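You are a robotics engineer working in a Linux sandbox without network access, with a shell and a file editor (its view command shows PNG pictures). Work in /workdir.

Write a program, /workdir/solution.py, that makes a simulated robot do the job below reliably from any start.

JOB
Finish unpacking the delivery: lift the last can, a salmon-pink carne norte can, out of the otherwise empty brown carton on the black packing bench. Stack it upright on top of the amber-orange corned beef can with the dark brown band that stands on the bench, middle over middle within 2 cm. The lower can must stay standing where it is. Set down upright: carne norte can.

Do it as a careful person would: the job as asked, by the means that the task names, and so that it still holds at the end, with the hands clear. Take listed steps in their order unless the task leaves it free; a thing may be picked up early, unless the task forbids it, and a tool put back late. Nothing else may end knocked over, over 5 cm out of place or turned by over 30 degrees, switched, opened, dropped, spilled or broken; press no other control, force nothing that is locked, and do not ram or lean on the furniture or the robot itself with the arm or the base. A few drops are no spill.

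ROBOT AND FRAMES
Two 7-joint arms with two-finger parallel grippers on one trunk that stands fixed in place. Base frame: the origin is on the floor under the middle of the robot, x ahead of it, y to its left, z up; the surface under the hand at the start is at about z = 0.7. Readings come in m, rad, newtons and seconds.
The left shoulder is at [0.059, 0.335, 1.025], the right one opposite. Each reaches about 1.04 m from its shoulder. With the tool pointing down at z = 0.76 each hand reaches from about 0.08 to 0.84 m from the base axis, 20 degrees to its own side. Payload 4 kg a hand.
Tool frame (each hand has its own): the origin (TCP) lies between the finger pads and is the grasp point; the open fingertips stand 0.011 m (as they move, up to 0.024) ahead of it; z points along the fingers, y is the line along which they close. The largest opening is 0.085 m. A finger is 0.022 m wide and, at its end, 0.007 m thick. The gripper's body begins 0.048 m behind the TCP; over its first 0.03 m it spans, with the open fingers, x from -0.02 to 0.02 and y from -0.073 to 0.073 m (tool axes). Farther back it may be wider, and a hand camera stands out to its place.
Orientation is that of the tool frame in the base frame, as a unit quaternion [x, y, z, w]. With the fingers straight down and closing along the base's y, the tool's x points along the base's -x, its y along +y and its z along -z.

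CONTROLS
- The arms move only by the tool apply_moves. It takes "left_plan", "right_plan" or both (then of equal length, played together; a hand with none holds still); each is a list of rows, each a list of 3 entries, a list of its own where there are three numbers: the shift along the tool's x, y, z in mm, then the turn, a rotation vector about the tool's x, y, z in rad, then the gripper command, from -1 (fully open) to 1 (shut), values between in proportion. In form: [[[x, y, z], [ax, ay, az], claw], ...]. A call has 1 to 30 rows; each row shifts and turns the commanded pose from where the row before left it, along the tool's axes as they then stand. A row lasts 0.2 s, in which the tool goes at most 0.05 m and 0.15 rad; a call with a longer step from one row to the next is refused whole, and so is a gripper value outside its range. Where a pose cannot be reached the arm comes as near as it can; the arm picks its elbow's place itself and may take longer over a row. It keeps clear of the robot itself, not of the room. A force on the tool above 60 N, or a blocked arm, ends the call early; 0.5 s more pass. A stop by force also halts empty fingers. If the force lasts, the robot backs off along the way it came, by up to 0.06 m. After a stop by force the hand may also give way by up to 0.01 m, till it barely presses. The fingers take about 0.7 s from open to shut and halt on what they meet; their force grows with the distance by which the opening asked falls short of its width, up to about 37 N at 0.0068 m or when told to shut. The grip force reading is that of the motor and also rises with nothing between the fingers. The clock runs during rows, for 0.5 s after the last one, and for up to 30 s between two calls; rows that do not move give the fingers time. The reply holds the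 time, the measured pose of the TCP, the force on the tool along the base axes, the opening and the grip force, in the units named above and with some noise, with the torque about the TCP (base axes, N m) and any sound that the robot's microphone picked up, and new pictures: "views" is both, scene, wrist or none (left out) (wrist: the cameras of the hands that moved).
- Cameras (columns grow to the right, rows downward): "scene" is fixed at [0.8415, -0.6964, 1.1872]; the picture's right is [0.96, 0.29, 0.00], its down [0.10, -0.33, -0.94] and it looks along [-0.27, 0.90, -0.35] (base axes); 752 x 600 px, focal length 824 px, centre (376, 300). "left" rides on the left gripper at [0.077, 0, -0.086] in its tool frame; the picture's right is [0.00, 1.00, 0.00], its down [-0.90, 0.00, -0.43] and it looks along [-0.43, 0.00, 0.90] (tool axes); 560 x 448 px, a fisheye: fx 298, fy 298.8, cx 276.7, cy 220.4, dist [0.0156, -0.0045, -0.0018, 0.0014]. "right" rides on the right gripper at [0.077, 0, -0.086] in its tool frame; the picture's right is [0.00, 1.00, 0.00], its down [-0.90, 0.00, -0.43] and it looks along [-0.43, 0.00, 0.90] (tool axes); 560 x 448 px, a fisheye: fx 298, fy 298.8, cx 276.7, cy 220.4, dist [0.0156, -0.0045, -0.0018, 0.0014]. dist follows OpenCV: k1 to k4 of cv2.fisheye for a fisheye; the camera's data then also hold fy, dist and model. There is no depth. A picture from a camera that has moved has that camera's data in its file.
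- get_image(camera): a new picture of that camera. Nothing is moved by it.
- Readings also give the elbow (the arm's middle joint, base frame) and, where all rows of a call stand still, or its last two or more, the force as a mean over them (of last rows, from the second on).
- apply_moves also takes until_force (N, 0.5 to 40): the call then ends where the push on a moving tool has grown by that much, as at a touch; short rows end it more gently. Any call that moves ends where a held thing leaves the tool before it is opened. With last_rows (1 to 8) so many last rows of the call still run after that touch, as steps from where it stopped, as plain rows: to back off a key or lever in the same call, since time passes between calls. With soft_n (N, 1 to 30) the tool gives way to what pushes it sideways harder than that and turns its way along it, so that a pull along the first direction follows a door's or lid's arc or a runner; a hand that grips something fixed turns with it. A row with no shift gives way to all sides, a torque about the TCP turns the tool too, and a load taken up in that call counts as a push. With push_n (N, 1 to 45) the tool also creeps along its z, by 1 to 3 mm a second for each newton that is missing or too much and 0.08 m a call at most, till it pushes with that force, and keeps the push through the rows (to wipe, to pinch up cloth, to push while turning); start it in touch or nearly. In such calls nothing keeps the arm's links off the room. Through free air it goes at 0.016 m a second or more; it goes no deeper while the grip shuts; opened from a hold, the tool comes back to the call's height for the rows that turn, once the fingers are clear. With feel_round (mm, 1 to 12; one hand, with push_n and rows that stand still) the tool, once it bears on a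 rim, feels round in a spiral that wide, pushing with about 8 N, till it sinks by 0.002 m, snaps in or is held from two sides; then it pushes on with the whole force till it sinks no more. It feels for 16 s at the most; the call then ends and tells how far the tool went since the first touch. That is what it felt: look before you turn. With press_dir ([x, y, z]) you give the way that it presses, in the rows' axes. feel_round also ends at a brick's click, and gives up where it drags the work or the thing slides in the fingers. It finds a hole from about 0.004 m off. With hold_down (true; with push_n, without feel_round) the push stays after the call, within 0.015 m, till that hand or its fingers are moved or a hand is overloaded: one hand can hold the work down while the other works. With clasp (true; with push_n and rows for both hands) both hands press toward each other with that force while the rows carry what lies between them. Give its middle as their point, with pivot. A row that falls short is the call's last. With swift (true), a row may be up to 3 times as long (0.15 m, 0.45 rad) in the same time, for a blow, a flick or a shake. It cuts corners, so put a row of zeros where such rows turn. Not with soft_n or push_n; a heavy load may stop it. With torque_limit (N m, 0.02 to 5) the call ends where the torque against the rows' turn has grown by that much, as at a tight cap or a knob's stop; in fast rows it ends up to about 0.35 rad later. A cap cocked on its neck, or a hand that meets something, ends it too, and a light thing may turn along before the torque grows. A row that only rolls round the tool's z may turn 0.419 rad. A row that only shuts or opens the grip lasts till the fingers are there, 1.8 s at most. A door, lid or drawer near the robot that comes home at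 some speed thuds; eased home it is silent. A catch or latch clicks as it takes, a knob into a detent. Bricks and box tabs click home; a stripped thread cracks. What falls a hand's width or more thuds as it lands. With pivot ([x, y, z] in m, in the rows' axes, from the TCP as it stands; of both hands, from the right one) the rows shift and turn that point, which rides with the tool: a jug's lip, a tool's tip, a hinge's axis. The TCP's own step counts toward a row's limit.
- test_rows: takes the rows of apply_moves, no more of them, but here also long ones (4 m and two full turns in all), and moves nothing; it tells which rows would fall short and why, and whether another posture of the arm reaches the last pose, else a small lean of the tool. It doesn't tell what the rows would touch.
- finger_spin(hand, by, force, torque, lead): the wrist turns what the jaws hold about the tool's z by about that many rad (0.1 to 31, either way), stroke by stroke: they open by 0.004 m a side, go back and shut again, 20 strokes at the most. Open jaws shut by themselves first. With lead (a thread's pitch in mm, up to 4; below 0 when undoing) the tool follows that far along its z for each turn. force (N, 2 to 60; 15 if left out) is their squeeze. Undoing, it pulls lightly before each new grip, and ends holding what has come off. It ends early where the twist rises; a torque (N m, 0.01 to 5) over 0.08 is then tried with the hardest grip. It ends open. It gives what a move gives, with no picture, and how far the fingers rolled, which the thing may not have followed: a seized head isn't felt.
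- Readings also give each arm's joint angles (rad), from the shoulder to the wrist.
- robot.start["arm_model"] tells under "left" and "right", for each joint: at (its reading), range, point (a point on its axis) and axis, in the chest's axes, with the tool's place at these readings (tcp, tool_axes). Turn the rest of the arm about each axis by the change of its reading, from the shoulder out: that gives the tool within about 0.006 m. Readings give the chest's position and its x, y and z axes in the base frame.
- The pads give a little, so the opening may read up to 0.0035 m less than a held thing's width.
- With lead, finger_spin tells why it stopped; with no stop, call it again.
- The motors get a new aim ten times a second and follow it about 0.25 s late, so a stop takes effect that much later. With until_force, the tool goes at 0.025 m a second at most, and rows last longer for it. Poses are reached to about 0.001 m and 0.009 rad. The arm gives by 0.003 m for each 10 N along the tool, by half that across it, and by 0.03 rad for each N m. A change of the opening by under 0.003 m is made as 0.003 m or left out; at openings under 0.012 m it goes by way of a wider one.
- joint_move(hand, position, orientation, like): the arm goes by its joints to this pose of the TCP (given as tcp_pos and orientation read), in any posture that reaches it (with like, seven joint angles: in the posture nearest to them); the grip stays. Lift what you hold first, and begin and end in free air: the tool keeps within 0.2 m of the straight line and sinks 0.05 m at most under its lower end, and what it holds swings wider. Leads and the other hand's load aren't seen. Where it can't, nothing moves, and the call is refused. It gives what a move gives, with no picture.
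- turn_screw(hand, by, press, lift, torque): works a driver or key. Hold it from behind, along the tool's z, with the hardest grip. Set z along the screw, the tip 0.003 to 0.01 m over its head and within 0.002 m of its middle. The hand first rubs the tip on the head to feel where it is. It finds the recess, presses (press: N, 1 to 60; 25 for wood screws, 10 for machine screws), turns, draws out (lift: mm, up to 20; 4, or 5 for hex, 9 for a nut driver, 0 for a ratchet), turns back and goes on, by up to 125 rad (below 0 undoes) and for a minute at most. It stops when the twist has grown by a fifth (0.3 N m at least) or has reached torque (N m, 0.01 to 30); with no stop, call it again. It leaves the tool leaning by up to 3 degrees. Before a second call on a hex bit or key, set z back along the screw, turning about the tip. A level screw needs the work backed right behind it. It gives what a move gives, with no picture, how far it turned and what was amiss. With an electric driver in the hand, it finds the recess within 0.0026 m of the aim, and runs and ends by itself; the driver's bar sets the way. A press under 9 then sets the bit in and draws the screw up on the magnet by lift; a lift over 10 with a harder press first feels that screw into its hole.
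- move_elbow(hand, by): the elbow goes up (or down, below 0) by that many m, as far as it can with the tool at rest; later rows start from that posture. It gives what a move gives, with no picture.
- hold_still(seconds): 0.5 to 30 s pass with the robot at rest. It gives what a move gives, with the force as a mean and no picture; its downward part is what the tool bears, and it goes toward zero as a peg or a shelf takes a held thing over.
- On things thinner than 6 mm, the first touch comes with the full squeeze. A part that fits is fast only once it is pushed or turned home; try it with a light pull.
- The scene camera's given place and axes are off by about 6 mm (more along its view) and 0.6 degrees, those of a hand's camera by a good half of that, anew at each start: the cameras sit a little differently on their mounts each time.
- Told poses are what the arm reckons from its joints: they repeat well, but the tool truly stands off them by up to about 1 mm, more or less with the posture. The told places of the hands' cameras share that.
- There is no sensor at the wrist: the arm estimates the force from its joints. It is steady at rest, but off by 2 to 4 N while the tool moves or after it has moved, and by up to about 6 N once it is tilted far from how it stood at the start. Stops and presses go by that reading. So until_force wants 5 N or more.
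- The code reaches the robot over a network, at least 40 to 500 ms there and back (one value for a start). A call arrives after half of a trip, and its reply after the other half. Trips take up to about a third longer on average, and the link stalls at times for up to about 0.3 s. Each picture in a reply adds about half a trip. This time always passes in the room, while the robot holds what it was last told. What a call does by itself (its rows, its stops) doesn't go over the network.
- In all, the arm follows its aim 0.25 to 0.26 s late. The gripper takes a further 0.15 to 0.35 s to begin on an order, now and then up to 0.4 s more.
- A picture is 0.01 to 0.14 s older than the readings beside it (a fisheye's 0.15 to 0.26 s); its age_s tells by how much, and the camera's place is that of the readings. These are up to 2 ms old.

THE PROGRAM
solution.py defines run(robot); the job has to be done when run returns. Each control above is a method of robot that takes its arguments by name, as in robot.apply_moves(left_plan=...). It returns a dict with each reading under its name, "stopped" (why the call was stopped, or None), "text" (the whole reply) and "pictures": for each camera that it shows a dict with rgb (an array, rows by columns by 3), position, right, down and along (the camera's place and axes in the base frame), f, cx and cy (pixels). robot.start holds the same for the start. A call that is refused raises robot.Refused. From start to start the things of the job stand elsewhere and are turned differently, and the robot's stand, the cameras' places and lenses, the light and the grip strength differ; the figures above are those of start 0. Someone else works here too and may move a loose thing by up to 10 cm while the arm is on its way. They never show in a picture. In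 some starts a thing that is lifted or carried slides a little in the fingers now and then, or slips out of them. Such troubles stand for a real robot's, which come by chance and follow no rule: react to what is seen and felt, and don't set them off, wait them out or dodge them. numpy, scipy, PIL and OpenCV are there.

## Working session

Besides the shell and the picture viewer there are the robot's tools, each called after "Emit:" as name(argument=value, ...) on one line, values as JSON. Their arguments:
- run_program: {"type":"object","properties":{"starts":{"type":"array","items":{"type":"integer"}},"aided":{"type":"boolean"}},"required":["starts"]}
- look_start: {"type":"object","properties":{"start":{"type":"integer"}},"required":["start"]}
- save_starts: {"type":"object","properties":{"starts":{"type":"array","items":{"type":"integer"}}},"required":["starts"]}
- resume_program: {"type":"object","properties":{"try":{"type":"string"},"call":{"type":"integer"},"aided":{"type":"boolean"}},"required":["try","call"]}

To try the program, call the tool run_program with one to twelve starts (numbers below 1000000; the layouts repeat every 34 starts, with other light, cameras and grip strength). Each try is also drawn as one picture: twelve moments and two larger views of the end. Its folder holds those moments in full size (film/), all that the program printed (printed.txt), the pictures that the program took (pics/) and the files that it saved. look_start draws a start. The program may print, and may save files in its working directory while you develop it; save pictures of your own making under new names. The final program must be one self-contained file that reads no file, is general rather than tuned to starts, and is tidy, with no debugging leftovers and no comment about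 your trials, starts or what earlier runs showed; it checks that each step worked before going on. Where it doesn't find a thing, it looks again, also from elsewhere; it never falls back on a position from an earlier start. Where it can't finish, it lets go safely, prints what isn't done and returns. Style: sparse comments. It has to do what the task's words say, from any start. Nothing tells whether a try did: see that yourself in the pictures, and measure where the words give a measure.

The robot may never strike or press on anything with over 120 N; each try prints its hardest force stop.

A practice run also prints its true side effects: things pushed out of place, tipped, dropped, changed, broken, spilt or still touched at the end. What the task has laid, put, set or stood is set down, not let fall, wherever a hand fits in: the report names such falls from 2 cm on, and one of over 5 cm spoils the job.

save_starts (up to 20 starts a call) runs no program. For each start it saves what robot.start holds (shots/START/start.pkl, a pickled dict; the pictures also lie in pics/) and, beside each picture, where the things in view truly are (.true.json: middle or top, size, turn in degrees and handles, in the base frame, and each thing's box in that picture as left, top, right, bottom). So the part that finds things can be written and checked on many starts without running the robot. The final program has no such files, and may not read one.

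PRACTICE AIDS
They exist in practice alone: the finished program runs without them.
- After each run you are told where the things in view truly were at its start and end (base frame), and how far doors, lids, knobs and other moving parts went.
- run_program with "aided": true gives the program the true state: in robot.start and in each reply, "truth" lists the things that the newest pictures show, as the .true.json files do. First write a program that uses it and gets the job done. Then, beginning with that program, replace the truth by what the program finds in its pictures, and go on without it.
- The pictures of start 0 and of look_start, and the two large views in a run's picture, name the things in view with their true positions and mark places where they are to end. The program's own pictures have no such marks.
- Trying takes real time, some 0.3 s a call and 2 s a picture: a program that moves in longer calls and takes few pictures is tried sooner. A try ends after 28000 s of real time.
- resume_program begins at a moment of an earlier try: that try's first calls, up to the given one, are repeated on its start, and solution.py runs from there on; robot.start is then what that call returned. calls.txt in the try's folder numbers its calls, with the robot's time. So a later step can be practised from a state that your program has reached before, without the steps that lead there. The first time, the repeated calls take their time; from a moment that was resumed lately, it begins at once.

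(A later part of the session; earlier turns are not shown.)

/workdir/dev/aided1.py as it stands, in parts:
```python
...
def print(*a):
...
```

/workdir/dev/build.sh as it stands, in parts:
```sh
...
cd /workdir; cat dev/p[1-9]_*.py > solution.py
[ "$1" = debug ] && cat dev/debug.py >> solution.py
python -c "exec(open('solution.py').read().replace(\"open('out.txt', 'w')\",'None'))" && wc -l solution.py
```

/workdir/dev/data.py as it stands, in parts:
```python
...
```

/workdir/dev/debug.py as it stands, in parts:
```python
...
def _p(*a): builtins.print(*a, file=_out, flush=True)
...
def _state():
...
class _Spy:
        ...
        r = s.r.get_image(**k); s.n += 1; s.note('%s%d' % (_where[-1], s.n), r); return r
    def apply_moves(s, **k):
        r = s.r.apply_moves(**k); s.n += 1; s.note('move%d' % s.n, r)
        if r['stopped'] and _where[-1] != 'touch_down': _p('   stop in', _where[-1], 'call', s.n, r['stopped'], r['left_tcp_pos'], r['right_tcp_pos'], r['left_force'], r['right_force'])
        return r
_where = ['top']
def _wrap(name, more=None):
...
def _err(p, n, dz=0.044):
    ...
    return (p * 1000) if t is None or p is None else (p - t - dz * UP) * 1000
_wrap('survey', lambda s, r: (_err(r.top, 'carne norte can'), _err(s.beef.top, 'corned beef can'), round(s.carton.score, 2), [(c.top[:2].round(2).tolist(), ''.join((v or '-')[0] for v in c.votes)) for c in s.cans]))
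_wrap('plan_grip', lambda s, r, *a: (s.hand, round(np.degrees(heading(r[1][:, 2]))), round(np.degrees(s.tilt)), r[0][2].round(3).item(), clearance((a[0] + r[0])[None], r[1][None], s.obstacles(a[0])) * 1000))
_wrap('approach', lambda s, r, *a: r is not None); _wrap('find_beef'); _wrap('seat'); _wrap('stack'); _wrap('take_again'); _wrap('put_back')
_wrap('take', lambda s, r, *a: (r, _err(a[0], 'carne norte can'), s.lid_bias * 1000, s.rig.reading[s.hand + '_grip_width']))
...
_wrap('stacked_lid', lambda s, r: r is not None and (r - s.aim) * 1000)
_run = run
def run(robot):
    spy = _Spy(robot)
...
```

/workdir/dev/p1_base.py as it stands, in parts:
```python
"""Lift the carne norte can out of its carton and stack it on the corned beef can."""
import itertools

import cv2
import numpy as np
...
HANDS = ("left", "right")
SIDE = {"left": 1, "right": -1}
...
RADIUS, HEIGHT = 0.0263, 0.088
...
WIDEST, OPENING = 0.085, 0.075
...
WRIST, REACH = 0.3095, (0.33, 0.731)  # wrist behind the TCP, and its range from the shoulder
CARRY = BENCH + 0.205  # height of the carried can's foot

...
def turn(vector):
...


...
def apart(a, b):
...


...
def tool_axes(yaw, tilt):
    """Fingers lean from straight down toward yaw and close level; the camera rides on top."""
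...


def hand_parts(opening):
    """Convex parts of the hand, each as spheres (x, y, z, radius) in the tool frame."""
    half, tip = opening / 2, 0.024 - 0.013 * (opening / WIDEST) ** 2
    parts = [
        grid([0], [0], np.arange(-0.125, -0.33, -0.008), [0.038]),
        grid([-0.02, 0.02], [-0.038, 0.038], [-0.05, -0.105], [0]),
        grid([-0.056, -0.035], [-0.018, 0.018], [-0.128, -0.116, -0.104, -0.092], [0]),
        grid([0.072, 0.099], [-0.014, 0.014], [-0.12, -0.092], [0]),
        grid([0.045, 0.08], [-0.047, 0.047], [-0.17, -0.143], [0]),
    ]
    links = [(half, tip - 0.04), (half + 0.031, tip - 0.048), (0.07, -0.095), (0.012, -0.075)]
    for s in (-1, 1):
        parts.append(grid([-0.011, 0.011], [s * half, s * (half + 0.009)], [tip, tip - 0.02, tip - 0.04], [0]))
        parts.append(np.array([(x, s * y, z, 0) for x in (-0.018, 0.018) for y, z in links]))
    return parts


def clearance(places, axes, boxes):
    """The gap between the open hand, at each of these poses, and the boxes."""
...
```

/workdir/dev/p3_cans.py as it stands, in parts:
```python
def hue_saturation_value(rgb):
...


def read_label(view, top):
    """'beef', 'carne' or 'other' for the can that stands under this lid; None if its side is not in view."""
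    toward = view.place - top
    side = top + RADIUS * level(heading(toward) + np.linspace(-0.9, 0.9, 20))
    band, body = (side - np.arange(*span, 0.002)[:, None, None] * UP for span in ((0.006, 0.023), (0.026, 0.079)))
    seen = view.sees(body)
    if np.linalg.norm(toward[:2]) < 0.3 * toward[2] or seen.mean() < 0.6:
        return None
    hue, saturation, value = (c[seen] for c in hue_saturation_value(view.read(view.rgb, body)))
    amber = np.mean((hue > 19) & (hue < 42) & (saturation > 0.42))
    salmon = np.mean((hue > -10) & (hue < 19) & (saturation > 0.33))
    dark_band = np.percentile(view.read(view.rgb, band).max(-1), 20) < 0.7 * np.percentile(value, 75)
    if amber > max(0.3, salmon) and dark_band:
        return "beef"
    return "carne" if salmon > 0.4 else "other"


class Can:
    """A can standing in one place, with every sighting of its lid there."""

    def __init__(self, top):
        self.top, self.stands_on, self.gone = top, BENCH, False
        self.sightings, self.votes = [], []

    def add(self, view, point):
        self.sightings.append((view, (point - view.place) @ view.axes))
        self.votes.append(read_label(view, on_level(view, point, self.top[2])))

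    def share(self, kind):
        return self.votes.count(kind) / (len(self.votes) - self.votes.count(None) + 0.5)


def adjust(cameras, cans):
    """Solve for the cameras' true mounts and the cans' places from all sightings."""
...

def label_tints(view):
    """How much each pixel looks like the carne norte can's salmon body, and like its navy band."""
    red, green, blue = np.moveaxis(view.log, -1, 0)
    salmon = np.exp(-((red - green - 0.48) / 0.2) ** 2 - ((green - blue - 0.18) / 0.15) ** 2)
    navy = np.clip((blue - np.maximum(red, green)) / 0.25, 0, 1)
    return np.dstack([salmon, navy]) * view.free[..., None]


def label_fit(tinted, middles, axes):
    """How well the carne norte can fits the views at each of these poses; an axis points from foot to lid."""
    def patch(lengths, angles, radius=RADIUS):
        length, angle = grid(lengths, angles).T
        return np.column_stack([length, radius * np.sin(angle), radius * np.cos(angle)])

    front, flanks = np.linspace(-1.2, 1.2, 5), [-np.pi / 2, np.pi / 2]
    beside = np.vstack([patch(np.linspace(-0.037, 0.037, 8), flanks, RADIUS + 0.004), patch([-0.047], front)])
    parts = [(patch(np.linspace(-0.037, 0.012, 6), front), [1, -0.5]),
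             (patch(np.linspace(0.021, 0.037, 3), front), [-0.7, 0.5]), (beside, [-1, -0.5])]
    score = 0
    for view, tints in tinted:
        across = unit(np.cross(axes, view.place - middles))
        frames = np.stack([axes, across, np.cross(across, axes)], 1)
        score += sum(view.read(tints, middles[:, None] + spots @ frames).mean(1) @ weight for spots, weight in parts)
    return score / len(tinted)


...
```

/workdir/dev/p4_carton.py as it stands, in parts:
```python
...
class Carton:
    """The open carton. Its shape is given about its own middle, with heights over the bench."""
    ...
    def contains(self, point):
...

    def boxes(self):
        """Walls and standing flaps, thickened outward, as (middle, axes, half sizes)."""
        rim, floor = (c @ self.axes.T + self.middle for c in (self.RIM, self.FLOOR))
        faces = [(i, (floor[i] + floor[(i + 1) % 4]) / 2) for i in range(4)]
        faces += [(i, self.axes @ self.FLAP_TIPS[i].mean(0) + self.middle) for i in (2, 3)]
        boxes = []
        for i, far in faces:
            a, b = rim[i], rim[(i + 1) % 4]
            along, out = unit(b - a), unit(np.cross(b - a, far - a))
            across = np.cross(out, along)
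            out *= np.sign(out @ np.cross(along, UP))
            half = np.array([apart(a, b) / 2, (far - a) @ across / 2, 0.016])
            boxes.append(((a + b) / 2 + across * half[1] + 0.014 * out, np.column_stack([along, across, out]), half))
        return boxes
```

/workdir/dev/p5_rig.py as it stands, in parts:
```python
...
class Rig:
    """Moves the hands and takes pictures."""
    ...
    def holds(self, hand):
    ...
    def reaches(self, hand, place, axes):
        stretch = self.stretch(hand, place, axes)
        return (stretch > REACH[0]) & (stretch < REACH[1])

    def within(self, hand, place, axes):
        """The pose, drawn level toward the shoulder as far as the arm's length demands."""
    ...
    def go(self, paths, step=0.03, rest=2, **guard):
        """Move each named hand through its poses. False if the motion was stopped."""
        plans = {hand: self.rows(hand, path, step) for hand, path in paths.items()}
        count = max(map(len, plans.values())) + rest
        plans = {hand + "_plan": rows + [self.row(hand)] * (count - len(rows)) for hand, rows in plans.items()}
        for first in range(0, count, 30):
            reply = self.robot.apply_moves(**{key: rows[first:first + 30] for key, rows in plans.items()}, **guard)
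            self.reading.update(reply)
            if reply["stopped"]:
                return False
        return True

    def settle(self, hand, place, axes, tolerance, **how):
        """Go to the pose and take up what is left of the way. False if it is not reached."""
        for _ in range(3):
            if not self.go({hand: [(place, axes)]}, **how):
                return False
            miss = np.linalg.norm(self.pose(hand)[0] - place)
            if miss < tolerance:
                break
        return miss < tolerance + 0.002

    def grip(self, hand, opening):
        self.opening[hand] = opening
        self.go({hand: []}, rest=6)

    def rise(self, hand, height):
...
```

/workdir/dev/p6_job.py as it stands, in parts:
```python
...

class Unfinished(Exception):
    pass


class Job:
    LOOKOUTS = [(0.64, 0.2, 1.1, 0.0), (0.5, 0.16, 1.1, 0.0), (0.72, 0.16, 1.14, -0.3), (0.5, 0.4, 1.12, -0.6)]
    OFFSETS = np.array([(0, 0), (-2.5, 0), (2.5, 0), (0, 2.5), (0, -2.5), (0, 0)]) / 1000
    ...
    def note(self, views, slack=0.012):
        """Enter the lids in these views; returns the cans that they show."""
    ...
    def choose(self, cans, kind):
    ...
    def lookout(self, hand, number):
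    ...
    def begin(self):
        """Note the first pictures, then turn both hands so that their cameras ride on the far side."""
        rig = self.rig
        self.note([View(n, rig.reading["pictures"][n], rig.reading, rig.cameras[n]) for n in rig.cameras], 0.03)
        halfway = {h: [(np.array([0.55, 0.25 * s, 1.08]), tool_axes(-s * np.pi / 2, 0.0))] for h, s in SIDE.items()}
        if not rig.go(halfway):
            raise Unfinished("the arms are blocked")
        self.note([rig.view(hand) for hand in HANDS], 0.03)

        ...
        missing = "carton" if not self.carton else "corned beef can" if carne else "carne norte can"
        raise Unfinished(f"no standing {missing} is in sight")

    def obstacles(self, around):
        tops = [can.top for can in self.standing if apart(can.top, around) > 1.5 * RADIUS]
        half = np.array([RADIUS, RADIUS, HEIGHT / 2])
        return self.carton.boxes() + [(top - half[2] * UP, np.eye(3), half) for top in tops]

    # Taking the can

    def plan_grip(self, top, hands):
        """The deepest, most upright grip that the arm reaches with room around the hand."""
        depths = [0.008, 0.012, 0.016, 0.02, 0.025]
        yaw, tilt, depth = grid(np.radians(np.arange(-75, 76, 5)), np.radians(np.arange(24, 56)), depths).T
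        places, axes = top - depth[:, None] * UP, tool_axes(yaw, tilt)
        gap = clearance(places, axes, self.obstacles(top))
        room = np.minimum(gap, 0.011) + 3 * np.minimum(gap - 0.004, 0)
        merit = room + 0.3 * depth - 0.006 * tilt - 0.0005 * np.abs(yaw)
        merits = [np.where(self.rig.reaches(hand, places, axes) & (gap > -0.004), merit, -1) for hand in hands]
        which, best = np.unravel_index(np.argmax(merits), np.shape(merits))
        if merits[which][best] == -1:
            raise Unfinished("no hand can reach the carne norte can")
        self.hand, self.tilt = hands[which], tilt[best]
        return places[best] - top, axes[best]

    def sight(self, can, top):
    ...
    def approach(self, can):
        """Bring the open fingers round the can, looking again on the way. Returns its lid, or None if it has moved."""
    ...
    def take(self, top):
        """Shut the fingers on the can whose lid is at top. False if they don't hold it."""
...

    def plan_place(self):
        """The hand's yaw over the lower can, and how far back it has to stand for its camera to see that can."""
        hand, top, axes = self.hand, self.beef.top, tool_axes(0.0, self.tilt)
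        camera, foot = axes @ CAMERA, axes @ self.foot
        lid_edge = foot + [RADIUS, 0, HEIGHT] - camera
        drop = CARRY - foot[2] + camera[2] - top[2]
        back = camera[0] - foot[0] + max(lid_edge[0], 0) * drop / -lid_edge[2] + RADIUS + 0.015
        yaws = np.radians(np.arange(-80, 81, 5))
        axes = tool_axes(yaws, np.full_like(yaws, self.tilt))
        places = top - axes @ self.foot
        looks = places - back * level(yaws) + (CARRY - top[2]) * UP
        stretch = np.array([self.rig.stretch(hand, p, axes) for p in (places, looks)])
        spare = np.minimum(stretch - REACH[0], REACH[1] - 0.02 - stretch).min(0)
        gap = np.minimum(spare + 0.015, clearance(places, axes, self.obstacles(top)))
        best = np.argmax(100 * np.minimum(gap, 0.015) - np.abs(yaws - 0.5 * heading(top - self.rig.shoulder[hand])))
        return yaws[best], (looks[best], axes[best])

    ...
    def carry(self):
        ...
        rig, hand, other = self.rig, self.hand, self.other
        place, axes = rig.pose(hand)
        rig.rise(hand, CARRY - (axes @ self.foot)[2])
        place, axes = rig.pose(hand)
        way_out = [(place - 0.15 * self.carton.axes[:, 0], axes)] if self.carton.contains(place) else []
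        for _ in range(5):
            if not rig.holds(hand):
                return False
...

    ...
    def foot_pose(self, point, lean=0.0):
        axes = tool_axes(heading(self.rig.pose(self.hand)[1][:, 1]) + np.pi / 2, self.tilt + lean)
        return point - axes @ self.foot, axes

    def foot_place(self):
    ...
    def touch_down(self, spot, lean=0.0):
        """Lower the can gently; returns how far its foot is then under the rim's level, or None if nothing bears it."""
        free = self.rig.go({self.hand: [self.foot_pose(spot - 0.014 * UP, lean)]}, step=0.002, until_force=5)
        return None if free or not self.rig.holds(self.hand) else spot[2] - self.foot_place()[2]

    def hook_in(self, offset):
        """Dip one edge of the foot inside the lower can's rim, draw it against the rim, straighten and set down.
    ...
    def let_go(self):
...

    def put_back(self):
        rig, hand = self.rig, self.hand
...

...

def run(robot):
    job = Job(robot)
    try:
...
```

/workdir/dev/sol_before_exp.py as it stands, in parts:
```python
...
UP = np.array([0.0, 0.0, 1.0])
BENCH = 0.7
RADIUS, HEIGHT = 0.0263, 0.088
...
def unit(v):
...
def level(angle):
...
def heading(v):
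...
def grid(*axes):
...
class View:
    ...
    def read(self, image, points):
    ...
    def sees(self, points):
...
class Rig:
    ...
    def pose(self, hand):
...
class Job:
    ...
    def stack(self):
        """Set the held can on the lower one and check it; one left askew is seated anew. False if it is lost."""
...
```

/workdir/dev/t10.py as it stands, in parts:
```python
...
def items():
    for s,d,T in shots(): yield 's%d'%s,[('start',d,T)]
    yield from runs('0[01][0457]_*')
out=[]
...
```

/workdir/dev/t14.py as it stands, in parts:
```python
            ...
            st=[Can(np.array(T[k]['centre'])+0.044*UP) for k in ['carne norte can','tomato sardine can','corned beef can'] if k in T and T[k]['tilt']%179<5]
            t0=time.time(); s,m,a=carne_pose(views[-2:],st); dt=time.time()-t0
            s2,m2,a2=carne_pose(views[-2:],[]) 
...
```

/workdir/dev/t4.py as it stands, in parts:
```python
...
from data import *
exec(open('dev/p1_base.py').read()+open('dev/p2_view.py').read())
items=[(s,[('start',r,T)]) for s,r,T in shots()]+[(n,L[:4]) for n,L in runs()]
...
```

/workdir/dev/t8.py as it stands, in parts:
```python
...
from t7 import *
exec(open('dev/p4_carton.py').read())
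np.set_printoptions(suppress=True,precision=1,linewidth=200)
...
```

```bash
cd /workdir; python - <<'E'
s=open('dev/p3_cans.py').read()
def rep(a,b):
    global s
    assert s.count(a)==1,a
    s=s.replace(a,b)
a=s.index('def read_label'); b=s.index('class Can:')
s=s[:a]+'''def read_label(view, top):
    """'beef', 'carne', 'upended carne' or 'other' for the can under this lid; None if its side is not in view."""
    toward = view.place - top
    side = top + RADIUS * level(heading(toward) + np.linspace(-0.9, 0.9, 20))
    side = side - np.arange(0.006, 0.083, 0.002)[:, None, None] * UP
    upper, body, waist, lower = slice(0, 9), slice(10, 37), slice(14, 25), slice(30, 39)
    if np.linalg.norm(toward[:2]) < 0.3 * toward[2] or view.sees(side[body]).mean() < 0.6:
        return None
    hue, saturation, value = hue_saturation_value(view.read(view.rgb, side))
    amber = (hue > 19) & (hue < 42) & (saturation > 0.42)
    salmon = (hue > -10) & (hue < 19) & (saturation > 0.33)
    dark_band = np.percentile(value[upper], 20) < 0.7 * np.percentile(value[body], 75)
    if amber[body].mean() > max(0.3, salmon[body].mean()) and dark_band:
        return "beef"
    if salmon[waist].mean() < 0.35:
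        return "other"
    return "upended carne" if salmon[upper].mean() > salmon[lower].mean() + 0.3 and not dark_band else "carne"


'''+s[b:]
a=s.index('def label_fit')
s=s[:a]+'''def lying_fit(tinted, middles, axes):
    """How well a lying carne norte can fits the views at each of these poses; an axis points from foot to lid."""
    def patch(lengths, angles, radius=RADIUS):
        length, angle = grid(lengths, angles).T
        return np.column_stack([length, radius * np.sin(angle), radius * np.cos(angle)])

    front, flanks = np.linspace(-1.2, 1.2, 5), [-np.pi / 2, np.pi / 2]
    beside = np.vstack([patch(np.linspace(-0.037, 0.037, 8), flanks, RADIUS + 0.004), patch([-0.047], front)])
    parts = [(patch(np.linspace(-0.037, 0.012, 6), front), [1, -0.5]),
             (patch(np.linspace(0.021, 0.037, 3), front), [-0.7, 0.5]), (beside, [-1, -0.5])]
    score = 0
    for view, tints in tinted:
        across = unit(np.cross(axes, view.place - middles))
        frames = np.stack([axes, across, np.cross(across, axes)], 1)
        score += sum(view.read(tints, middles[:, None] + spots @ frames).mean(1) @ weight for spots, weight in parts)
    return score / len(tinted)


def lying_carne(views):
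    """The likeliest pose of the carne norte can on its side, as (score, middle, axis)."""
    tinted = [(view, label_tints(view)) for view in views]

    def search(middle, step, yaws):
        tried = grid(np.arange(-5, 6) * step, np.arange(-5, 6) * step, [0], yaws)
        scores = lying_fit(tinted, middle + tried[:, :3], level(tried[:, 3]))
        best = tried[scores.argmax()]
        return scores.max(), middle + best[:3], level(best[3])

    plane = grid(np.arange(60, 200) * 0.005, np.arange(-80, 80) * 0.005, [BENCH + RADIUS])
    salmon = sum(view.read(tints, plane + 0.015 * UP)[:, 0] for view, tints in tinted).reshape(140, 160)
    blobs = gaussian_filter(salmon, 3) - gaussian_filter(salmon, 8)
    peaks = np.argsort(-blobs * (blobs == maximum_filter(blobs, 9)), axis=None)[:4]
    rough = [search(spot, 0.004, np.radians(np.arange(0, 360, 15))) for spot in plane[peaks]]
    _, middle, axis = max(rough, key=lambda pose: pose[0])
    return search(middle, 0.001, heading(axis) + np.radians(np.arange(-14, 15, 2)))
'''
open('dev/p3_cans.py','w').write(s)
E
sed -i "s/0\[01\]\[0457\]_\*/0[01][01457]_*/; s/^print(\[(o\[0\],o\[1\].*/print([(o[0],o[1],o[2],o[3],o[8][:2].round(2).tolist(),o[4]) for o in out if o[4]=='upended carne' or o[3]!='carne' and o[4]=='carne' or o[3]!='beef' and o[4]=='beef'])/" dev/t10.py; timeout 550 python dev/t10.py
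```

```text
[(('beef', 'None'), 68), (('beef', 'beef'), 320), (('beef', 'other'), 4), (('carne', 'None'), 28), (('carne', 'beef'), 8), (('carne', 'carne'), 105), (('carne', 'other'), 78), (('carne', 'upended carne'), 1), (('mack', 'None'), 3), (('mack', 'other'), 82), (('none', 'other'), 123), (('sard', 'None'), 99), (('sard', 'other'), 168)]
[('011_start1', 'survey22', 'scene', 'carne', [0.75, -0.08], 'upended carne'), ('011_start20', 'top2', 'left', 'carne', [0.88, -0.04], 'beef'), ('011_start20', 'top3', 'right', 'carne', [0.88, -0.05], 'beef'), ('011_start20', 'survey5', 'left', 'carne', [0.89, -0.04], 'beef'), ('011_start20', 'survey6', 'right', 'carne', [0.88, -0.05], 'beef'), ('011_start20', 'survey15', 'left', 'carne', [0.89, -0.04], 'beef'), ('011_start20', 'survey16', 'right', 'carne', [0.88, -0.05], 'beef'), ('011_start20', 'survey26', 'left', 'carne', [0.89, -0.04], 'beef'), ('011_start20', 'survey65', 'right', 'carne', [0.88, -0.05], 'beef')]
```

```bash
cd /workdir; cat > dev/t15.py <<'E'
import pickle,cv2,numpy as np,sys
O=pickle.load(open('dev/labels.pkl','rb'))
sel=[o for o in O if o[0]=='011_start20' and o[3] in('carne','beef')][:14]+[o for o in O if o[0]=='011_start1' and o[3]=='carne'][:14]
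tiles=[]
for o in sel:
    im=cv2.resize((255*(np.clip(o[5],0,255)/255)**0.7).astype(np.uint8),(100,172)); cv2.putText(im,o[3][:2]+o[2][0]+'%.1f'%o[7]+str(o[4])[:2],(2,12),0,0.45,(0,255,0)); tiles.append(im)
    print(o[1],o[3],o[4],np.median(o[5][15:38],(0,1)).round())
while len(tiles)%14: tiles.append(tiles[0]*0)
cv2.imwrite('dev/m0.png',np.vstack([np.hstack(tiles[i:i+14]) for i in range(0,len(tiles),14)])[...,::-1])
E
python dev/t15.py; python dev/show.py dev/m1.png 011_start20:survey5:left 011_start20:survey6:right 011_start20:survey7:scene; python -c "
import cv2,numpy as np
a=cv2.imread('/workdir/dev/m0.png');b=cv2.imread('/workdir/dev/m1.png');b=cv2.resize(b,(1400,373));cv2.imwrite('/workdir/dev/m0.png',np.vstack([a,b]))"
```

```text
start beef beef [104.  76.  46.]
start beef beef [84. 60. 34.]
start beef beef [136.  83.  46.]
top2 carne beef [145. 118.  82.]
top3 beef beef [83. 58. 35.]
top3 carne beef [135. 110.  77.]
survey5 carne beef [166. 136.  94.]
survey6 carne beef [136. 111.  77.]
survey6 beef beef [89. 62. 37.]
survey7 beef beef [105.  76.  46.]
survey15 carne beef [150. 122.  85.]
survey16 beef beef [86. 64. 42.]
survey16 carne beef [141. 115.  80.]
survey17 beef beef [106.  76.  46.]
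start carne other [73. 65. 48.]
survey5 carne carne [55. 29. 23.]
survey6 carne carne [47. 24. 19.]
survey7 carne other [74. 66. 48.]
survey20 carne carne [90. 74. 77.]
survey21 carne carne [80. 54. 55.]
survey22 carne upended carne [64. 40. 34.]
```

View /workdir/dev/m0.png

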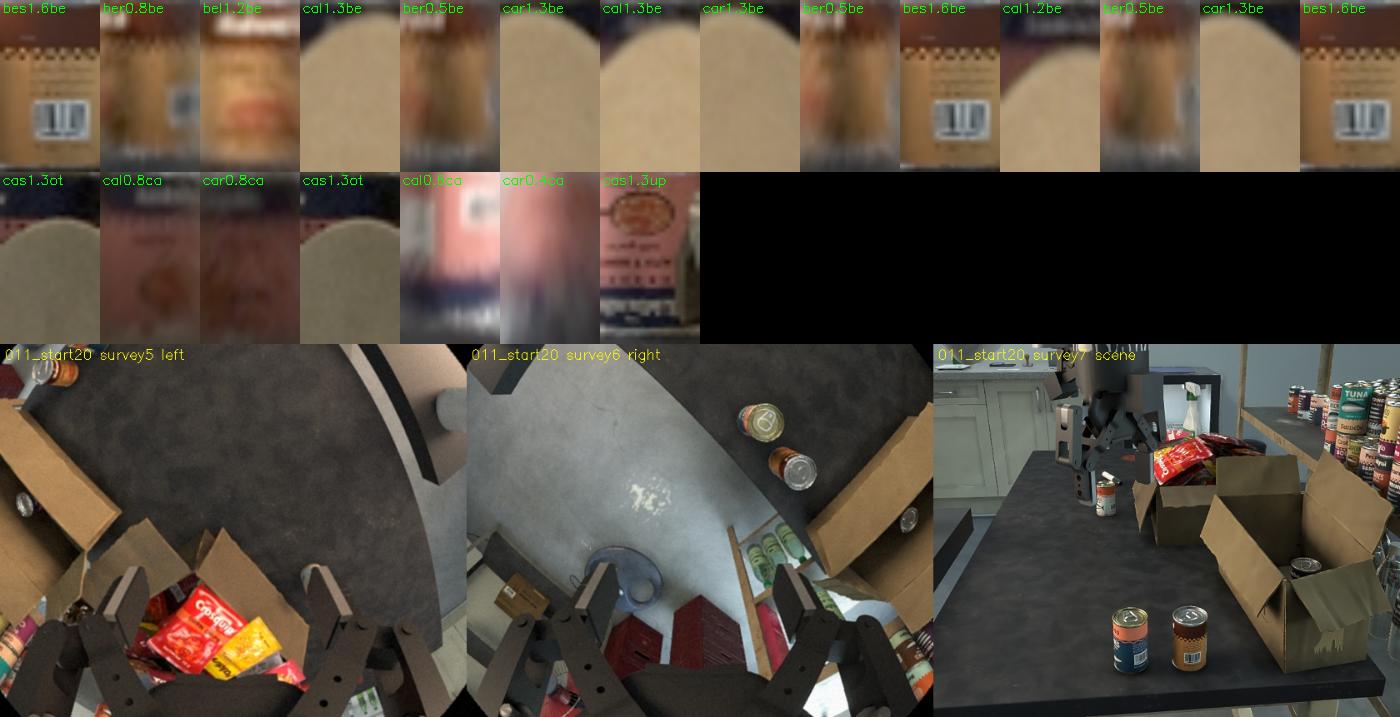

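```bash
cd /workdir; python - <<'E'
s=open('dev/p3_cans.py').read()
def rep(a,b):
    global s
    assert s.count(a)==1,a
    s=s.replace(a,b)
a=s.index('def label_tints'); b=s.index('def lying_fit')
s=s[:a]+s[b:]
s='''def tints(log_rgb):
    """How much each colour looks like the carne norte can's salmon body, and like its navy band."""
    red, green, blue = np.moveaxis(log_rgb, -1, 0)
    redness = red - green - 1.2 * np.maximum(green - blue - 0.2, 0)
    salmon = np.clip((redness - 0.12) / 0.2, 0, 1) * np.clip((0.95 - redness) / 0.2, 0, 1)
    navy = np.clip((blue - np.maximum(red, green)) / 0.25, 0, 1)
    return np.stack([salmon, navy], -1)


'''+s[s.index('def read_label'):]
a=s.index('    hue, saturation, value = hue'); b=s.index('class Can:')
s=s[:a]+'''    hue, saturation, value = np.moveaxis(cv2.cvtColor(view.read(view.rgb, side), cv2.COLOR_RGB2HSV), -1, 0)
    amber = (hue > 19) & (hue < 42) & (saturation > 0.42)
    salmon = tints(view.read(view.log, side))[..., 0]
    dark_band = np.percentile(value[upper], 20) < 0.7 * np.percentile(value[body], 75)
    if amber[body].mean() > max(0.3, salmon[body].mean()) and dark_band:
        return "beef"
    if salmon[waist].mean() < 0.35 or amber[body].mean() > salmon[waist].mean():
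        return "other"
    return "upended carne" if salmon[upper].mean() > salmon[lower].mean() + 0.25 else "carne"


'''+s[b:]
rep("tinted = [(view, label_tints(view)) for view in views]","tinted = [(view, tints(view.log) * view.free[..., None]) for view in views]")
s=s.replace("for view, tints in tinted","for view, image in tinted").replace("view.read(tints,","view.read(image,")
open('dev/p3_cans.py','w').write(s)
E
timeout 550 python dev/t10.py
sed -i 's/t0=time.time(); s,m,a=carne_pose(views\[-2:\],st)/t0=time.time(); s,m,a=lying_carne(views[-2:])/; /s2,m2,a2=/d; s/,.| lying %.2f.%s2,m2\[:2\]\*100,.%.1fs.%dt//' dev/t14.py; python dev/t14.py '01[01]_*'
```

```text
[(('beef', 'None'), 68), (('beef', 'beef'), 320), (('beef', 'other'), 4), (('carne', 'None'), 28), (('carne', 'beef'), 8), (('carne', 'carne'), 103), (('carne', 'other'), 78), (('carne', 'upended carne'), 3), (('mack', 'None'), 3), (('mack', 'other'), 82), (('none', 'other'), 123), (('sard', 'None'), 99), (('sard', 'other'), 168)]
[('011_start1', 'survey20', 'left', 'carne', [0.75, -0.06], 'upended carne'), ('011_start1', 'survey21', 'right', 'carne', [0.75, -0.07], 'upended carne'), ('011_start1', 'survey22', 'scene', 'carne', [0.75, -0.08], 'upended carne'), ('011_start20', 'top2', 'left', 'carne', [0.88, -0.04], 'beef'), ('011_start20', 'top3', 'right', 'carne', [0.88, -0.05], 'beef'), ('011_start20', 'survey5', 'left', 'carne', [0.89, -0.04], 'beef'), ('011_start20', 'survey6', 'right', 'carne', [0.88, -0.05], 'beef'), ('011_start20', 'survey15', 'left', 'carne', [0.89, -0.04], 'beef'), ('011_start20', 'survey16', 'right', 'carne', [0.88, -0.05], 'beef'), ('011_start20', 'survey26', 'left', 'carne', [0.89, -0.04], 'beef'), ('011_start20', 'survey65', 'right', 'carne', [0.88, -0.05], 'beef')]
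010_start10 survey7 tilt 0 0.41 [-29.   12.  -21.7] [-1.   0.2  0. ] 167 yaw -90.0
010_start11 survey7 tilt 0 0.45 [  5.    2.  -21.7] [ 1.  -0.1  0. ] -4 yaw -90.0
010_start12 survey7 tilt 0 0.44 [-20.   -3.  -21.7] [-1.  -0.3  0. ] -163 yaw -90.0
010_start13 survey7 tilt 0 0.43 [-25.    2.  -21.7] [-1.  -0.2  0. ] -170 yaw -90.0
010_start3 survey7 tilt 0 0.43 [-26.   -1.  -21.7] [-1.  -0.2  0. ] -167 yaw -90.0
010_start4 survey7 tilt 0 0.47 [-23.    1.  -21.7] [-1.  -0.1  0. ] -174 yaw -90.0
010_start8 survey7 tilt 0 0.38 [-26.   -6.  -21.7] [-1.  -0.3  0. ] -165 yaw -90.0
010_start9 survey7 tilt 0 0.36 [-28.    4.  -21.7] [-1.   0.1  0. ] 174 yaw -90.0
011_start1 survey7 tilt 0 0.44 [-21.    4.  -21.7] [-1.  0.  0.] 178 yaw -90.0
011_start1 survey22 tilt 180 0.31 [ -6.   -5.  -17.7] [-0.7 -0.7  0. ] -138 yaw -170.0
011_start1 survey37 tilt 90 1.04 [ 5.   7.  -0.7] [-0.9  0.4  0. ] 159 yaw -111.0
011_start15 survey7 tilt 0 0.41 [-24.   -3.  -21.7] [-1.  -0.1  0. ] -177 yaw -90.0
011_start17 survey7 tilt 0 0.40 [  0.    0.  -21.7] [1.  0.1 0. ] 6 yaw -90.0
011_start18 survey7 tilt 0 0.38 [-26.    7.  -21.7] [-1.   0.1  0. ] 174 yaw -90.0
011_start18 survey22 tilt 90 0.90 [-2.  -2.  -0.7] [-0.7  0.8  0. ] 131 yaw -140.0
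011_start19 survey7 tilt 0 0.44 [-19.    2.  -21.7] [-1.  -0.1  0. ] -173 yaw -90.0
011_start20 survey7 tilt 0 0.29 [-127.  -208.   -21.7] [-0.4  0.9  0. ] 116 yaw -90.0
011_start21 survey7 tilt 0 0.48 [-24.    8.  -21.7] [-0.9  0.5  0. ] 149 yaw -90.0
011_start22 survey7 tilt 0 0.42 [-26.    7.  -21.7] [-0.9  0.3  0. ] 161 yaw -90.0
```

```bash
cd /workdir; python - <<'E'
def edit(f):
    global s,name
    if name: open(name,'w').write(s)
    name=f
    if f: s=open(f).read()
def rep(a,b):
    global s
    assert s.count(a)==1,a
    s=s.replace(a,b)
name=None
edit('dev/p1_base.py')
rep('''CARRY = BENCH''','''UPPER_ARM, FOREARM = 0.421, 0.3145
POSTURE = [0.1, 0.4, -0.2, 1.3, 0.15, 1.3, 0.5]  # elbow up, with room left at every joint
CARRY = BENCH''')
rep('''def hand_parts(''','''def yaw_of(axes):
    return heading(np.cross(UP, axes[:, 1]))


def hand_parts(''')
edit('dev/p5_rig.py')
rep('''        stretch = self.stretch(hand, place, axes)
        return (stretch > REACH[0]) & (stretch < REACH[1])
''','''        """Whether the arm, with its elbow up, is long enough and its wrist bends far enough."""
        wrist, stretch = place - WRIST * axes[..., 2], self.stretch(hand, place, axes)
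        along = unit(wrist - self.shoulder[hand])
        dip = np.arccos(np.minimum((stretch ** 2 + FOREARM ** 2 - UPPER_ARM ** 2) / (2 * stretch * FOREARM), 1))
        forearm = np.cos(dip)[..., None] * along - np.sin(dip)[..., None] * unit(UP - along[..., 2:] * along)
        bend = np.arccos((forearm * axes[..., 2]).sum(-1))
        clear_of_other_arm = SIDE[hand] * wrist[..., 1] > -0.15
        return (stretch > REACH[0]) & (stretch < REACH[1]) & (bend > 0.3) & (bend < 1.9) & clear_of_other_arm
''')
rep('''        """Move each named hand through its poses. False if the motion was stopped."""''','''        """Move each named hand through its poses. False if the motion was stopped or fell short."""''')
rep('''            if reply["stopped"]:
                return False
        return True
''','''            if reply["stopped"]:
                return False
        return all(self.is_at(hand, *path[-1]) for hand, path in paths.items() if path)

    def is_at(self, hand, goal, goal_axes):
        place, axes = self.pose(hand)
        return np.linalg.norm(place - goal) < 0.012 and Rotation.from_matrix(axes.T @ goal_axes).magnitude() < 0.1

    def swing(self, hand, place, axes):
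        """Go through free air by the joints, into the working posture."""
        self.rise(hand, 1.05)
        orientation = Rotation.from_matrix(axes).as_quat().tolist()
        try:
            reply = self.robot.joint_move(hand=hand, position=place.tolist(), orientation=orientation, like=POSTURE)
            self.reading.update(reply)
        except self.robot.Refused:
            self.go({hand: [(place, axes)]})
''')
edit('dev/p6_job.py')
a=s.index('        halfway = '); b=s.index('    def obstacles')
s=s[:a]+'''        for hand, side in SIDE.items():
            rig.swing(hand, np.array([0.55, 0.25 * side, 1.08]), tool_axes(-side * np.pi / 2, 0.0))
        self.note([rig.view(hand) for hand in HANDS], 0.03)

    def survey(self):
        """Find the carton and both cans. Returns the carne norte can: a Can if it is upright, else a Fallen."""
        rig, views, shown = self.rig, [], []
        for hand in HANDS:
            if rig.opening[hand] < OPENING:
                rig.grip(hand, WIDEST)
            rig.swing(hand, *self.lookout(hand, 0))
        for number in range(len(self.LOOKOUTS)):
            if number:
                rig.go({hand: [self.lookout(hand, number)] for hand in HANDS})
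            views += [rig.view(hand) for hand in HANDS]
            shown += [can for can in self.note(views[-2:] + [rig.view("scene")], 0.018) if can not in shown]
            carton = Carton(views)
            if carton.score > 0.2:
                self.carton = carton
            self.standing, self.beef = shown, self.choose(shown, "beef")
            carne = self.carton and self.find_carne(views)
            if carne and self.beef:
                return carne
        missing = "carton" if not self.carton else "standing corned beef can" if carne else "carne norte can"
        raise Unfinished(f"no {missing} is in sight")

    def find_carne(self, views):
        can = self.choose(self.standing, "carne")
        if can is None:
            score, middle, axis = lying_carne(views[-2:])
            return Fallen(middle + self.carton.floor_under(middle) * UP, axis) if score > 0.45 else None
        can.stands_on = BENCH + self.carton.floor_under(can.top)
        adjust(self.rig.cameras, self.cans)
        upended = can.votes.count("upended carne") > can.votes.count("carne")
        return Fallen(can.top - HEIGHT / 2 * UP, -UP) if upended else can

'''+s[b:]
rep('''        merits = [np.where(self.rig.reaches(hand, places, axes) & (gap > -0.004), merit, -1) for hand in hands]
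        which, best = np.unravel_index(np.argmax(merits), np.shape(merits))
        if merits[which][best] == -1:
            raise Unfinished("no hand can reach the carne norte can")
        self.hand, self.tilt = hands[which], tilt[best]
        return places[best] - top, axes[best]
''','''        best = self.pick(hands, places, axes, merit, gap > -0.004)
        self.tilt = tilt[best]
        return places[best] - top, axes[best]
''')
rep('''    # Taking the can

''','''    def pick(self, hands, places, axes, merit, allowed):
        """The number of the best pose within reach; the nearer hand that reaches it becomes the working hand."""
        rig = self.rig
        merits = [np.where(allowed & rig.reaches(hand, places, axes), merit, -np.inf)
                  - 1e-5 * rig.stretch(hand, places, axes) for hand in hands]
        which, best = np.unravel_index(np.argmax(merits), np.shape(merits))
        if merits[which][best] == -np.inf:
            raise Unfinished("no hand can get at it")
        self.hand = hands[which]
        return best

    # Taking the can

''')
rep('''tool_axes(heading(self.rig.pose(self.hand)[1][:, 1]) + np.pi / 2, self.tilt + lean)''','''tool_axes(yaw_of(self.rig.pose(self.hand)[1]), self.tilt + lean)''')
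rep('''        free = self.rig.go({self.hand: [self.foot_pose(spot - 0.014 * UP, lean)]}, step=0.002, until_force=5)
        return None if free or not self.rig.holds(self.hand) else spot[2] - self.foot_place()[2]
''','''        self.rig.go({self.hand: [self.foot_pose(spot - 0.014 * UP, lean)]}, step=0.002, until_force=5)
        borne = self.rig.reading["stopped"] and self.rig.holds(self.hand)
        return spot[2] - self.foot_place()[2] if borne else None
''')
rep('''        place, axes = rig.pose(hand)
        rig.rise(hand, CARRY - (axes @ self.foot)[2])
        place, axes = rig.pose(hand)
        way_out = [(place - 0.15 * self.carton.axes[:, 0], axes)] if self.carton.contains(place) else []
''','''        way_out = self.lift(CARRY - (rig.pose(hand)[1] @ self.foot)[2])
''')
rep('''    def plan_place(self):''','''    def lift(self, height):
        """Raise the held can; returns the poses that then lead it away from the carton."""
        packed = self.carton.contains(self.rig.pose(self.hand)[0])
        self.rig.rise(self.hand, height)
        place, axes = self.rig.pose(self.hand)
        return [(place - 0.15 * self.carton.axes[:, 0], axes)] if packed else []

    def plan_place(self):''')
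a=s.index('    def put_back'); b=s.index('def run(')
s=s[:a]+'''    # Righting it after a fall

    def plan_rescue(self, middle, axis):
        """A grip on the fallen can, best from the side of its lid: only then can it be stood up at once."""
        lying = axis[2] == 0
        yaws = heading(axis) + np.pi * np.arange(-1, 2) if lying else np.radians(np.arange(-90, 91, 15))
        rolls = [0, -0.2, 0.2] if lying else [0]
        yaw, tilt, roll = grid(yaws[np.abs(yaws) < 1.75], np.radians(np.arange(-54, 55, 3)), rolls).T
        axes = turn(roll[:, None] * axis) @ tool_axes(yaw, tilt)
        lidward = -axes[..., 2] @ axis
        places = middle + 0.025 * lidward[:, None] * axis + (0.003 + 0.02 * np.abs(roll))[:, None] * UP
        gap = clearance(places, axes, self.obstacles(middle))
        merit = 100 * np.minimum(gap, 0.006) + (lidward > 0.35) - np.abs(lidward - 0.6) - np.abs(roll)
        best = self.pick(HANDS, places, axes, merit, (gap > 0) & (lidward > -0.72))
        return places[best], axes[best]

    def plan_rest(self, middle, axis):
        """The pose that puts the held can on a free spot: upright, or else lying with its lid toward the robot."""
        place, axes = self.rig.pose(self.hand)
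        held, (ax, _, az) = (middle - place) @ axes * [1, 0, 1], axis @ axes
        plumb = np.arctan2(ax, -az)
        stands = abs(plumb) < 1.25
        tried = grid(np.arange(-0.36, -0.21, 0.02), np.arange(-0.08, 0.13, 0.02), [HEIGHT / 2 if stands else RADIUS],
                     np.radians(np.arange(-100, 101, 10)))
        spots, yaw = self.carton.middle + tried[:, :3] @ self.carton.axes.T, tried[:, 3]
        turned = tool_axes(yaw, np.full_like(yaw, plumb if stands else plumb - np.sign(plumb) * np.pi / 2))
        places = spots - turned @ held
        room = np.min([apart(spots, can.top) for can in self.neighbours(middle)], 0)
        gap = clearance(places, turned, self.obstacles(middle))
        merit = 20 * np.minimum(room, 0.15) + 50 * np.minimum(gap, 0.02) - apart(spots, middle)
        merit -= 0.1 * np.abs(yaw - yaw_of(axes)) + 0.5 * np.maximum((turned @ axes.T @ axis)[:, 0], 0)
        allowed = (gap > 0.002) & (room > 0.08) & self.rig.reaches(self.hand, places + 0.14 * UP, turned)
        best = self.pick([self.hand], places, turned, merit, allowed)
        return places[best], turned[best]

    def lower(self, place, axes, force):
        """Come down to the pose from above, stopping at a touch. False if it was not reached."""
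        heights = np.linspace(self.rig.pose(self.hand)[0][2], place[2], 4)[1:]
        path = [self.rig.within(self.hand, np.append(place[:2], z), axes) for z in heights]
        return self.rig.go({self.hand: path}, step=0.005, until_force=force)

    def set_down(self, place, axes):
        self.lower(place - 0.02 * UP, axes, 6)
        self.let_go()

    def rescue(self, middle, axis):
        """Stand the fallen can up on the bench, or lay it so that the next grip can."""
        rig = self.rig
        self.origin = place, axes = self.plan_rescue(middle, axis)
        hand, other = self.hand, self.other
        rig.opening[hand] = OPENING
        above = rig.within(hand, np.append(place[:2], 1.02), axes)
        if not (rig.go({hand: [above], other: [self.lookout(other, 3)]}) and self.lower(place, axes, 10)):
            return
        rig.grip(hand, 0)
        if not rig.holds(hand):
            return
        goal, turned = self.plan_rest(middle, axis)
        way_out = self.lift(place[2] + (0.2 if self.carton.contains(place) else 0.16))
        over = np.append(goal[:2], max(goal[2] + 0.14, rig.pose(hand)[0][2]))
        plumb = tool_axes((yaw_of(axes) + yaw_of(turned)) / 2, 0.0)
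        path = way_out + [rig.within(hand, over, plumb), rig.within(hand, over, turned)]
        if rig.holds(hand) and rig.go({hand: path}, step=0.025):
            self.set_down(goal, turned)

    def put_back(self):
        rig, hand = self.rig, self.hand
        place, axes = self.origin
        over = place + (CARRY - BENCH) * UP
        rig.rise(hand, over[2])
        way_in = [over - 0.15 * self.carton.axes[:, 0]] if self.carton.contains(place) else []
        rig.go({hand: [rig.within(hand, spot, axes) for spot in way_in + [over]]}, step=0.02)
        self.set_down(place, axes)

    # The whole job

    def work(self):
        self.begin()
        for _ in range(10):
            can = self.survey()
            if isinstance(can, Fallen):
                self.forget(can.middle)
                self.rescue(*can)
            else:
                top = self.approach(can)
                self.forget(can.top)
                if top is not None and self.take(top) and self.stack():
                    return
            self.withdraw()
        raise Unfinished("every attempt to bring it over failed")

    def withdraw(self):
        if self.hand is not None:
            if self.rig.holds(self.hand):
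                self.put_back()
            self.rig.rise(self.hand, 1.02)


'''+s[b:]
rep('''    def obstacles(self, around):
        tops = [can.top for can in self.standing if apart(can.top, around) > 1.5 * RADIUS]
        half = np.array([RADIUS, RADIUS, HEIGHT / 2])
        return self.carton.boxes() + [(top - half[2] * UP, np.eye(3), half) for top in tops]
''','''    def forget(self, spot):
        for can in self.cans:
            can.gone |= apart(can.top, spot) < RADIUS

    def neighbours(self, around):
        return [can for can in self.standing if apart(can.top, around) > 1.5 * RADIUS]

    def obstacles(self, around):
        half = np.array([RADIUS, RADIUS, HEIGHT / 2])
        return self.carton.boxes() + [(can.top - half[2] * UP, np.eye(3), half) for can in self.neighbours(around)]
''')
rep('''class Unfinished(Exception):
    pass
''','''class Unfinished(Exception):
    pass


Fallen = namedtuple("Fallen", "middle axis")
''')
edit('dev/p1_base.py')
rep('import itertools\n','import itertools\nfrom collections import namedtuple\n')
edit('dev/p3_cans.py')
rep('''        return self.votes.count(kind) / (len(self.votes) - self.votes.count(None) + 0.5)
''','''        read = [vote for vote in self.votes if vote]
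        return sum(vote.endswith(kind) for vote in read) / (len(read) + 0.5)
''')
edit('dev/p4_carton.py')
rep('''    def boxes(self):''','''    def floor_under(self, point):
        return self.FLOOR[0, 2] * self.contains(point)

    def boxes(self):''')
edit('dev/debug.py')
rep('''    def apply_moves(s, **k):
''','''    def joint_move(s, **k):
        try: r = s.r.joint_move(**k)
        except s.Refused as e: _p('   joint_move refused', e); raise
        s.n += 1; s.note('move%d' % s.n, r); return r
    def apply_moves(s, **k):
''')
rep("lambda s, r: (_err(r.top, 'carne norte can'), ","lambda s, r: (('FALLEN', _err(r.middle, 'carne norte can', 0), r.axis) if isinstance(r, Fallen) else _err(r.top, 'carne norte can'), ")
rep("_wrap('put_back')","_wrap('put_back'); _wrap('rescue'); _wrap('lower')\nfor _n in ('plan_rescue', 'plan_rest'): _wrap(_n, lambda s, r, *a: (s.hand, r[0] * 1000, round(np.degrees(yaw_of(r[1]))), round(np.degrees(np.arcsin(r[1][2, 0])))))")
rep("_run = run\n","""_go = Rig.go
def _go2(s, paths, *a, **k):
    ok = _go(s, paths, *a, **k)
    if not ok and not s.reading['stopped']: _p('   short in', _where[-1], s.robot.n, [(h, (s.pose(h)[0] - p[-1][0]) * 1000, s.reading[h + '_joint angles']) for h, p in paths.items() if p], s.reading['text'][-200:].replace('\\n', ' '))
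    return ok
Rig.go = _go2
_run = run
""")
edit(None)
E
cat > dev/exp_drop.py <<'E'

# ---- dev only: opens the fingers during the carry, to practise the recovery
_drops = [3]
_carry = Job.carry
def _carry2(self):
    if not _drops[0]: return _carry(self)
    _drops[0] -= 1
    rig, hand = self.rig, self.hand
    rng = np.random.default_rng(int(rig.reading['clock'] * 1000) + int(1e4 * self.beef.top[0]))
    way = self.lift(CARRY - (rig.pose(hand)[1] @ self.foot)[2])
    while True:
        spot = np.array([rng.uniform(0.52, 0.72), rng.uniform(-0.08, 0.12), rig.pose(hand)[0][2] - 0.03])
        if apart(spot, self.beef.top) > 0.11: break
    rig.go({hand: way + [rig.within(hand, spot, tool_axes(rng.uniform(-1, 1), self.tilt + rng.uniform(0.2, 0.6)))]})
    rig.grip(hand, OPENING); rig.go({hand: []}, rest=8)
    _p('   DROPPED', _state())
    return False
Job.carry = _carry2
E
dev/build.sh debug; cat dev/exp_drop.py >> solution.py;  awk 'length>120{print FILENAME": "FNR": "length}' dev/p*.py
```

```text
1101 solution.py
```

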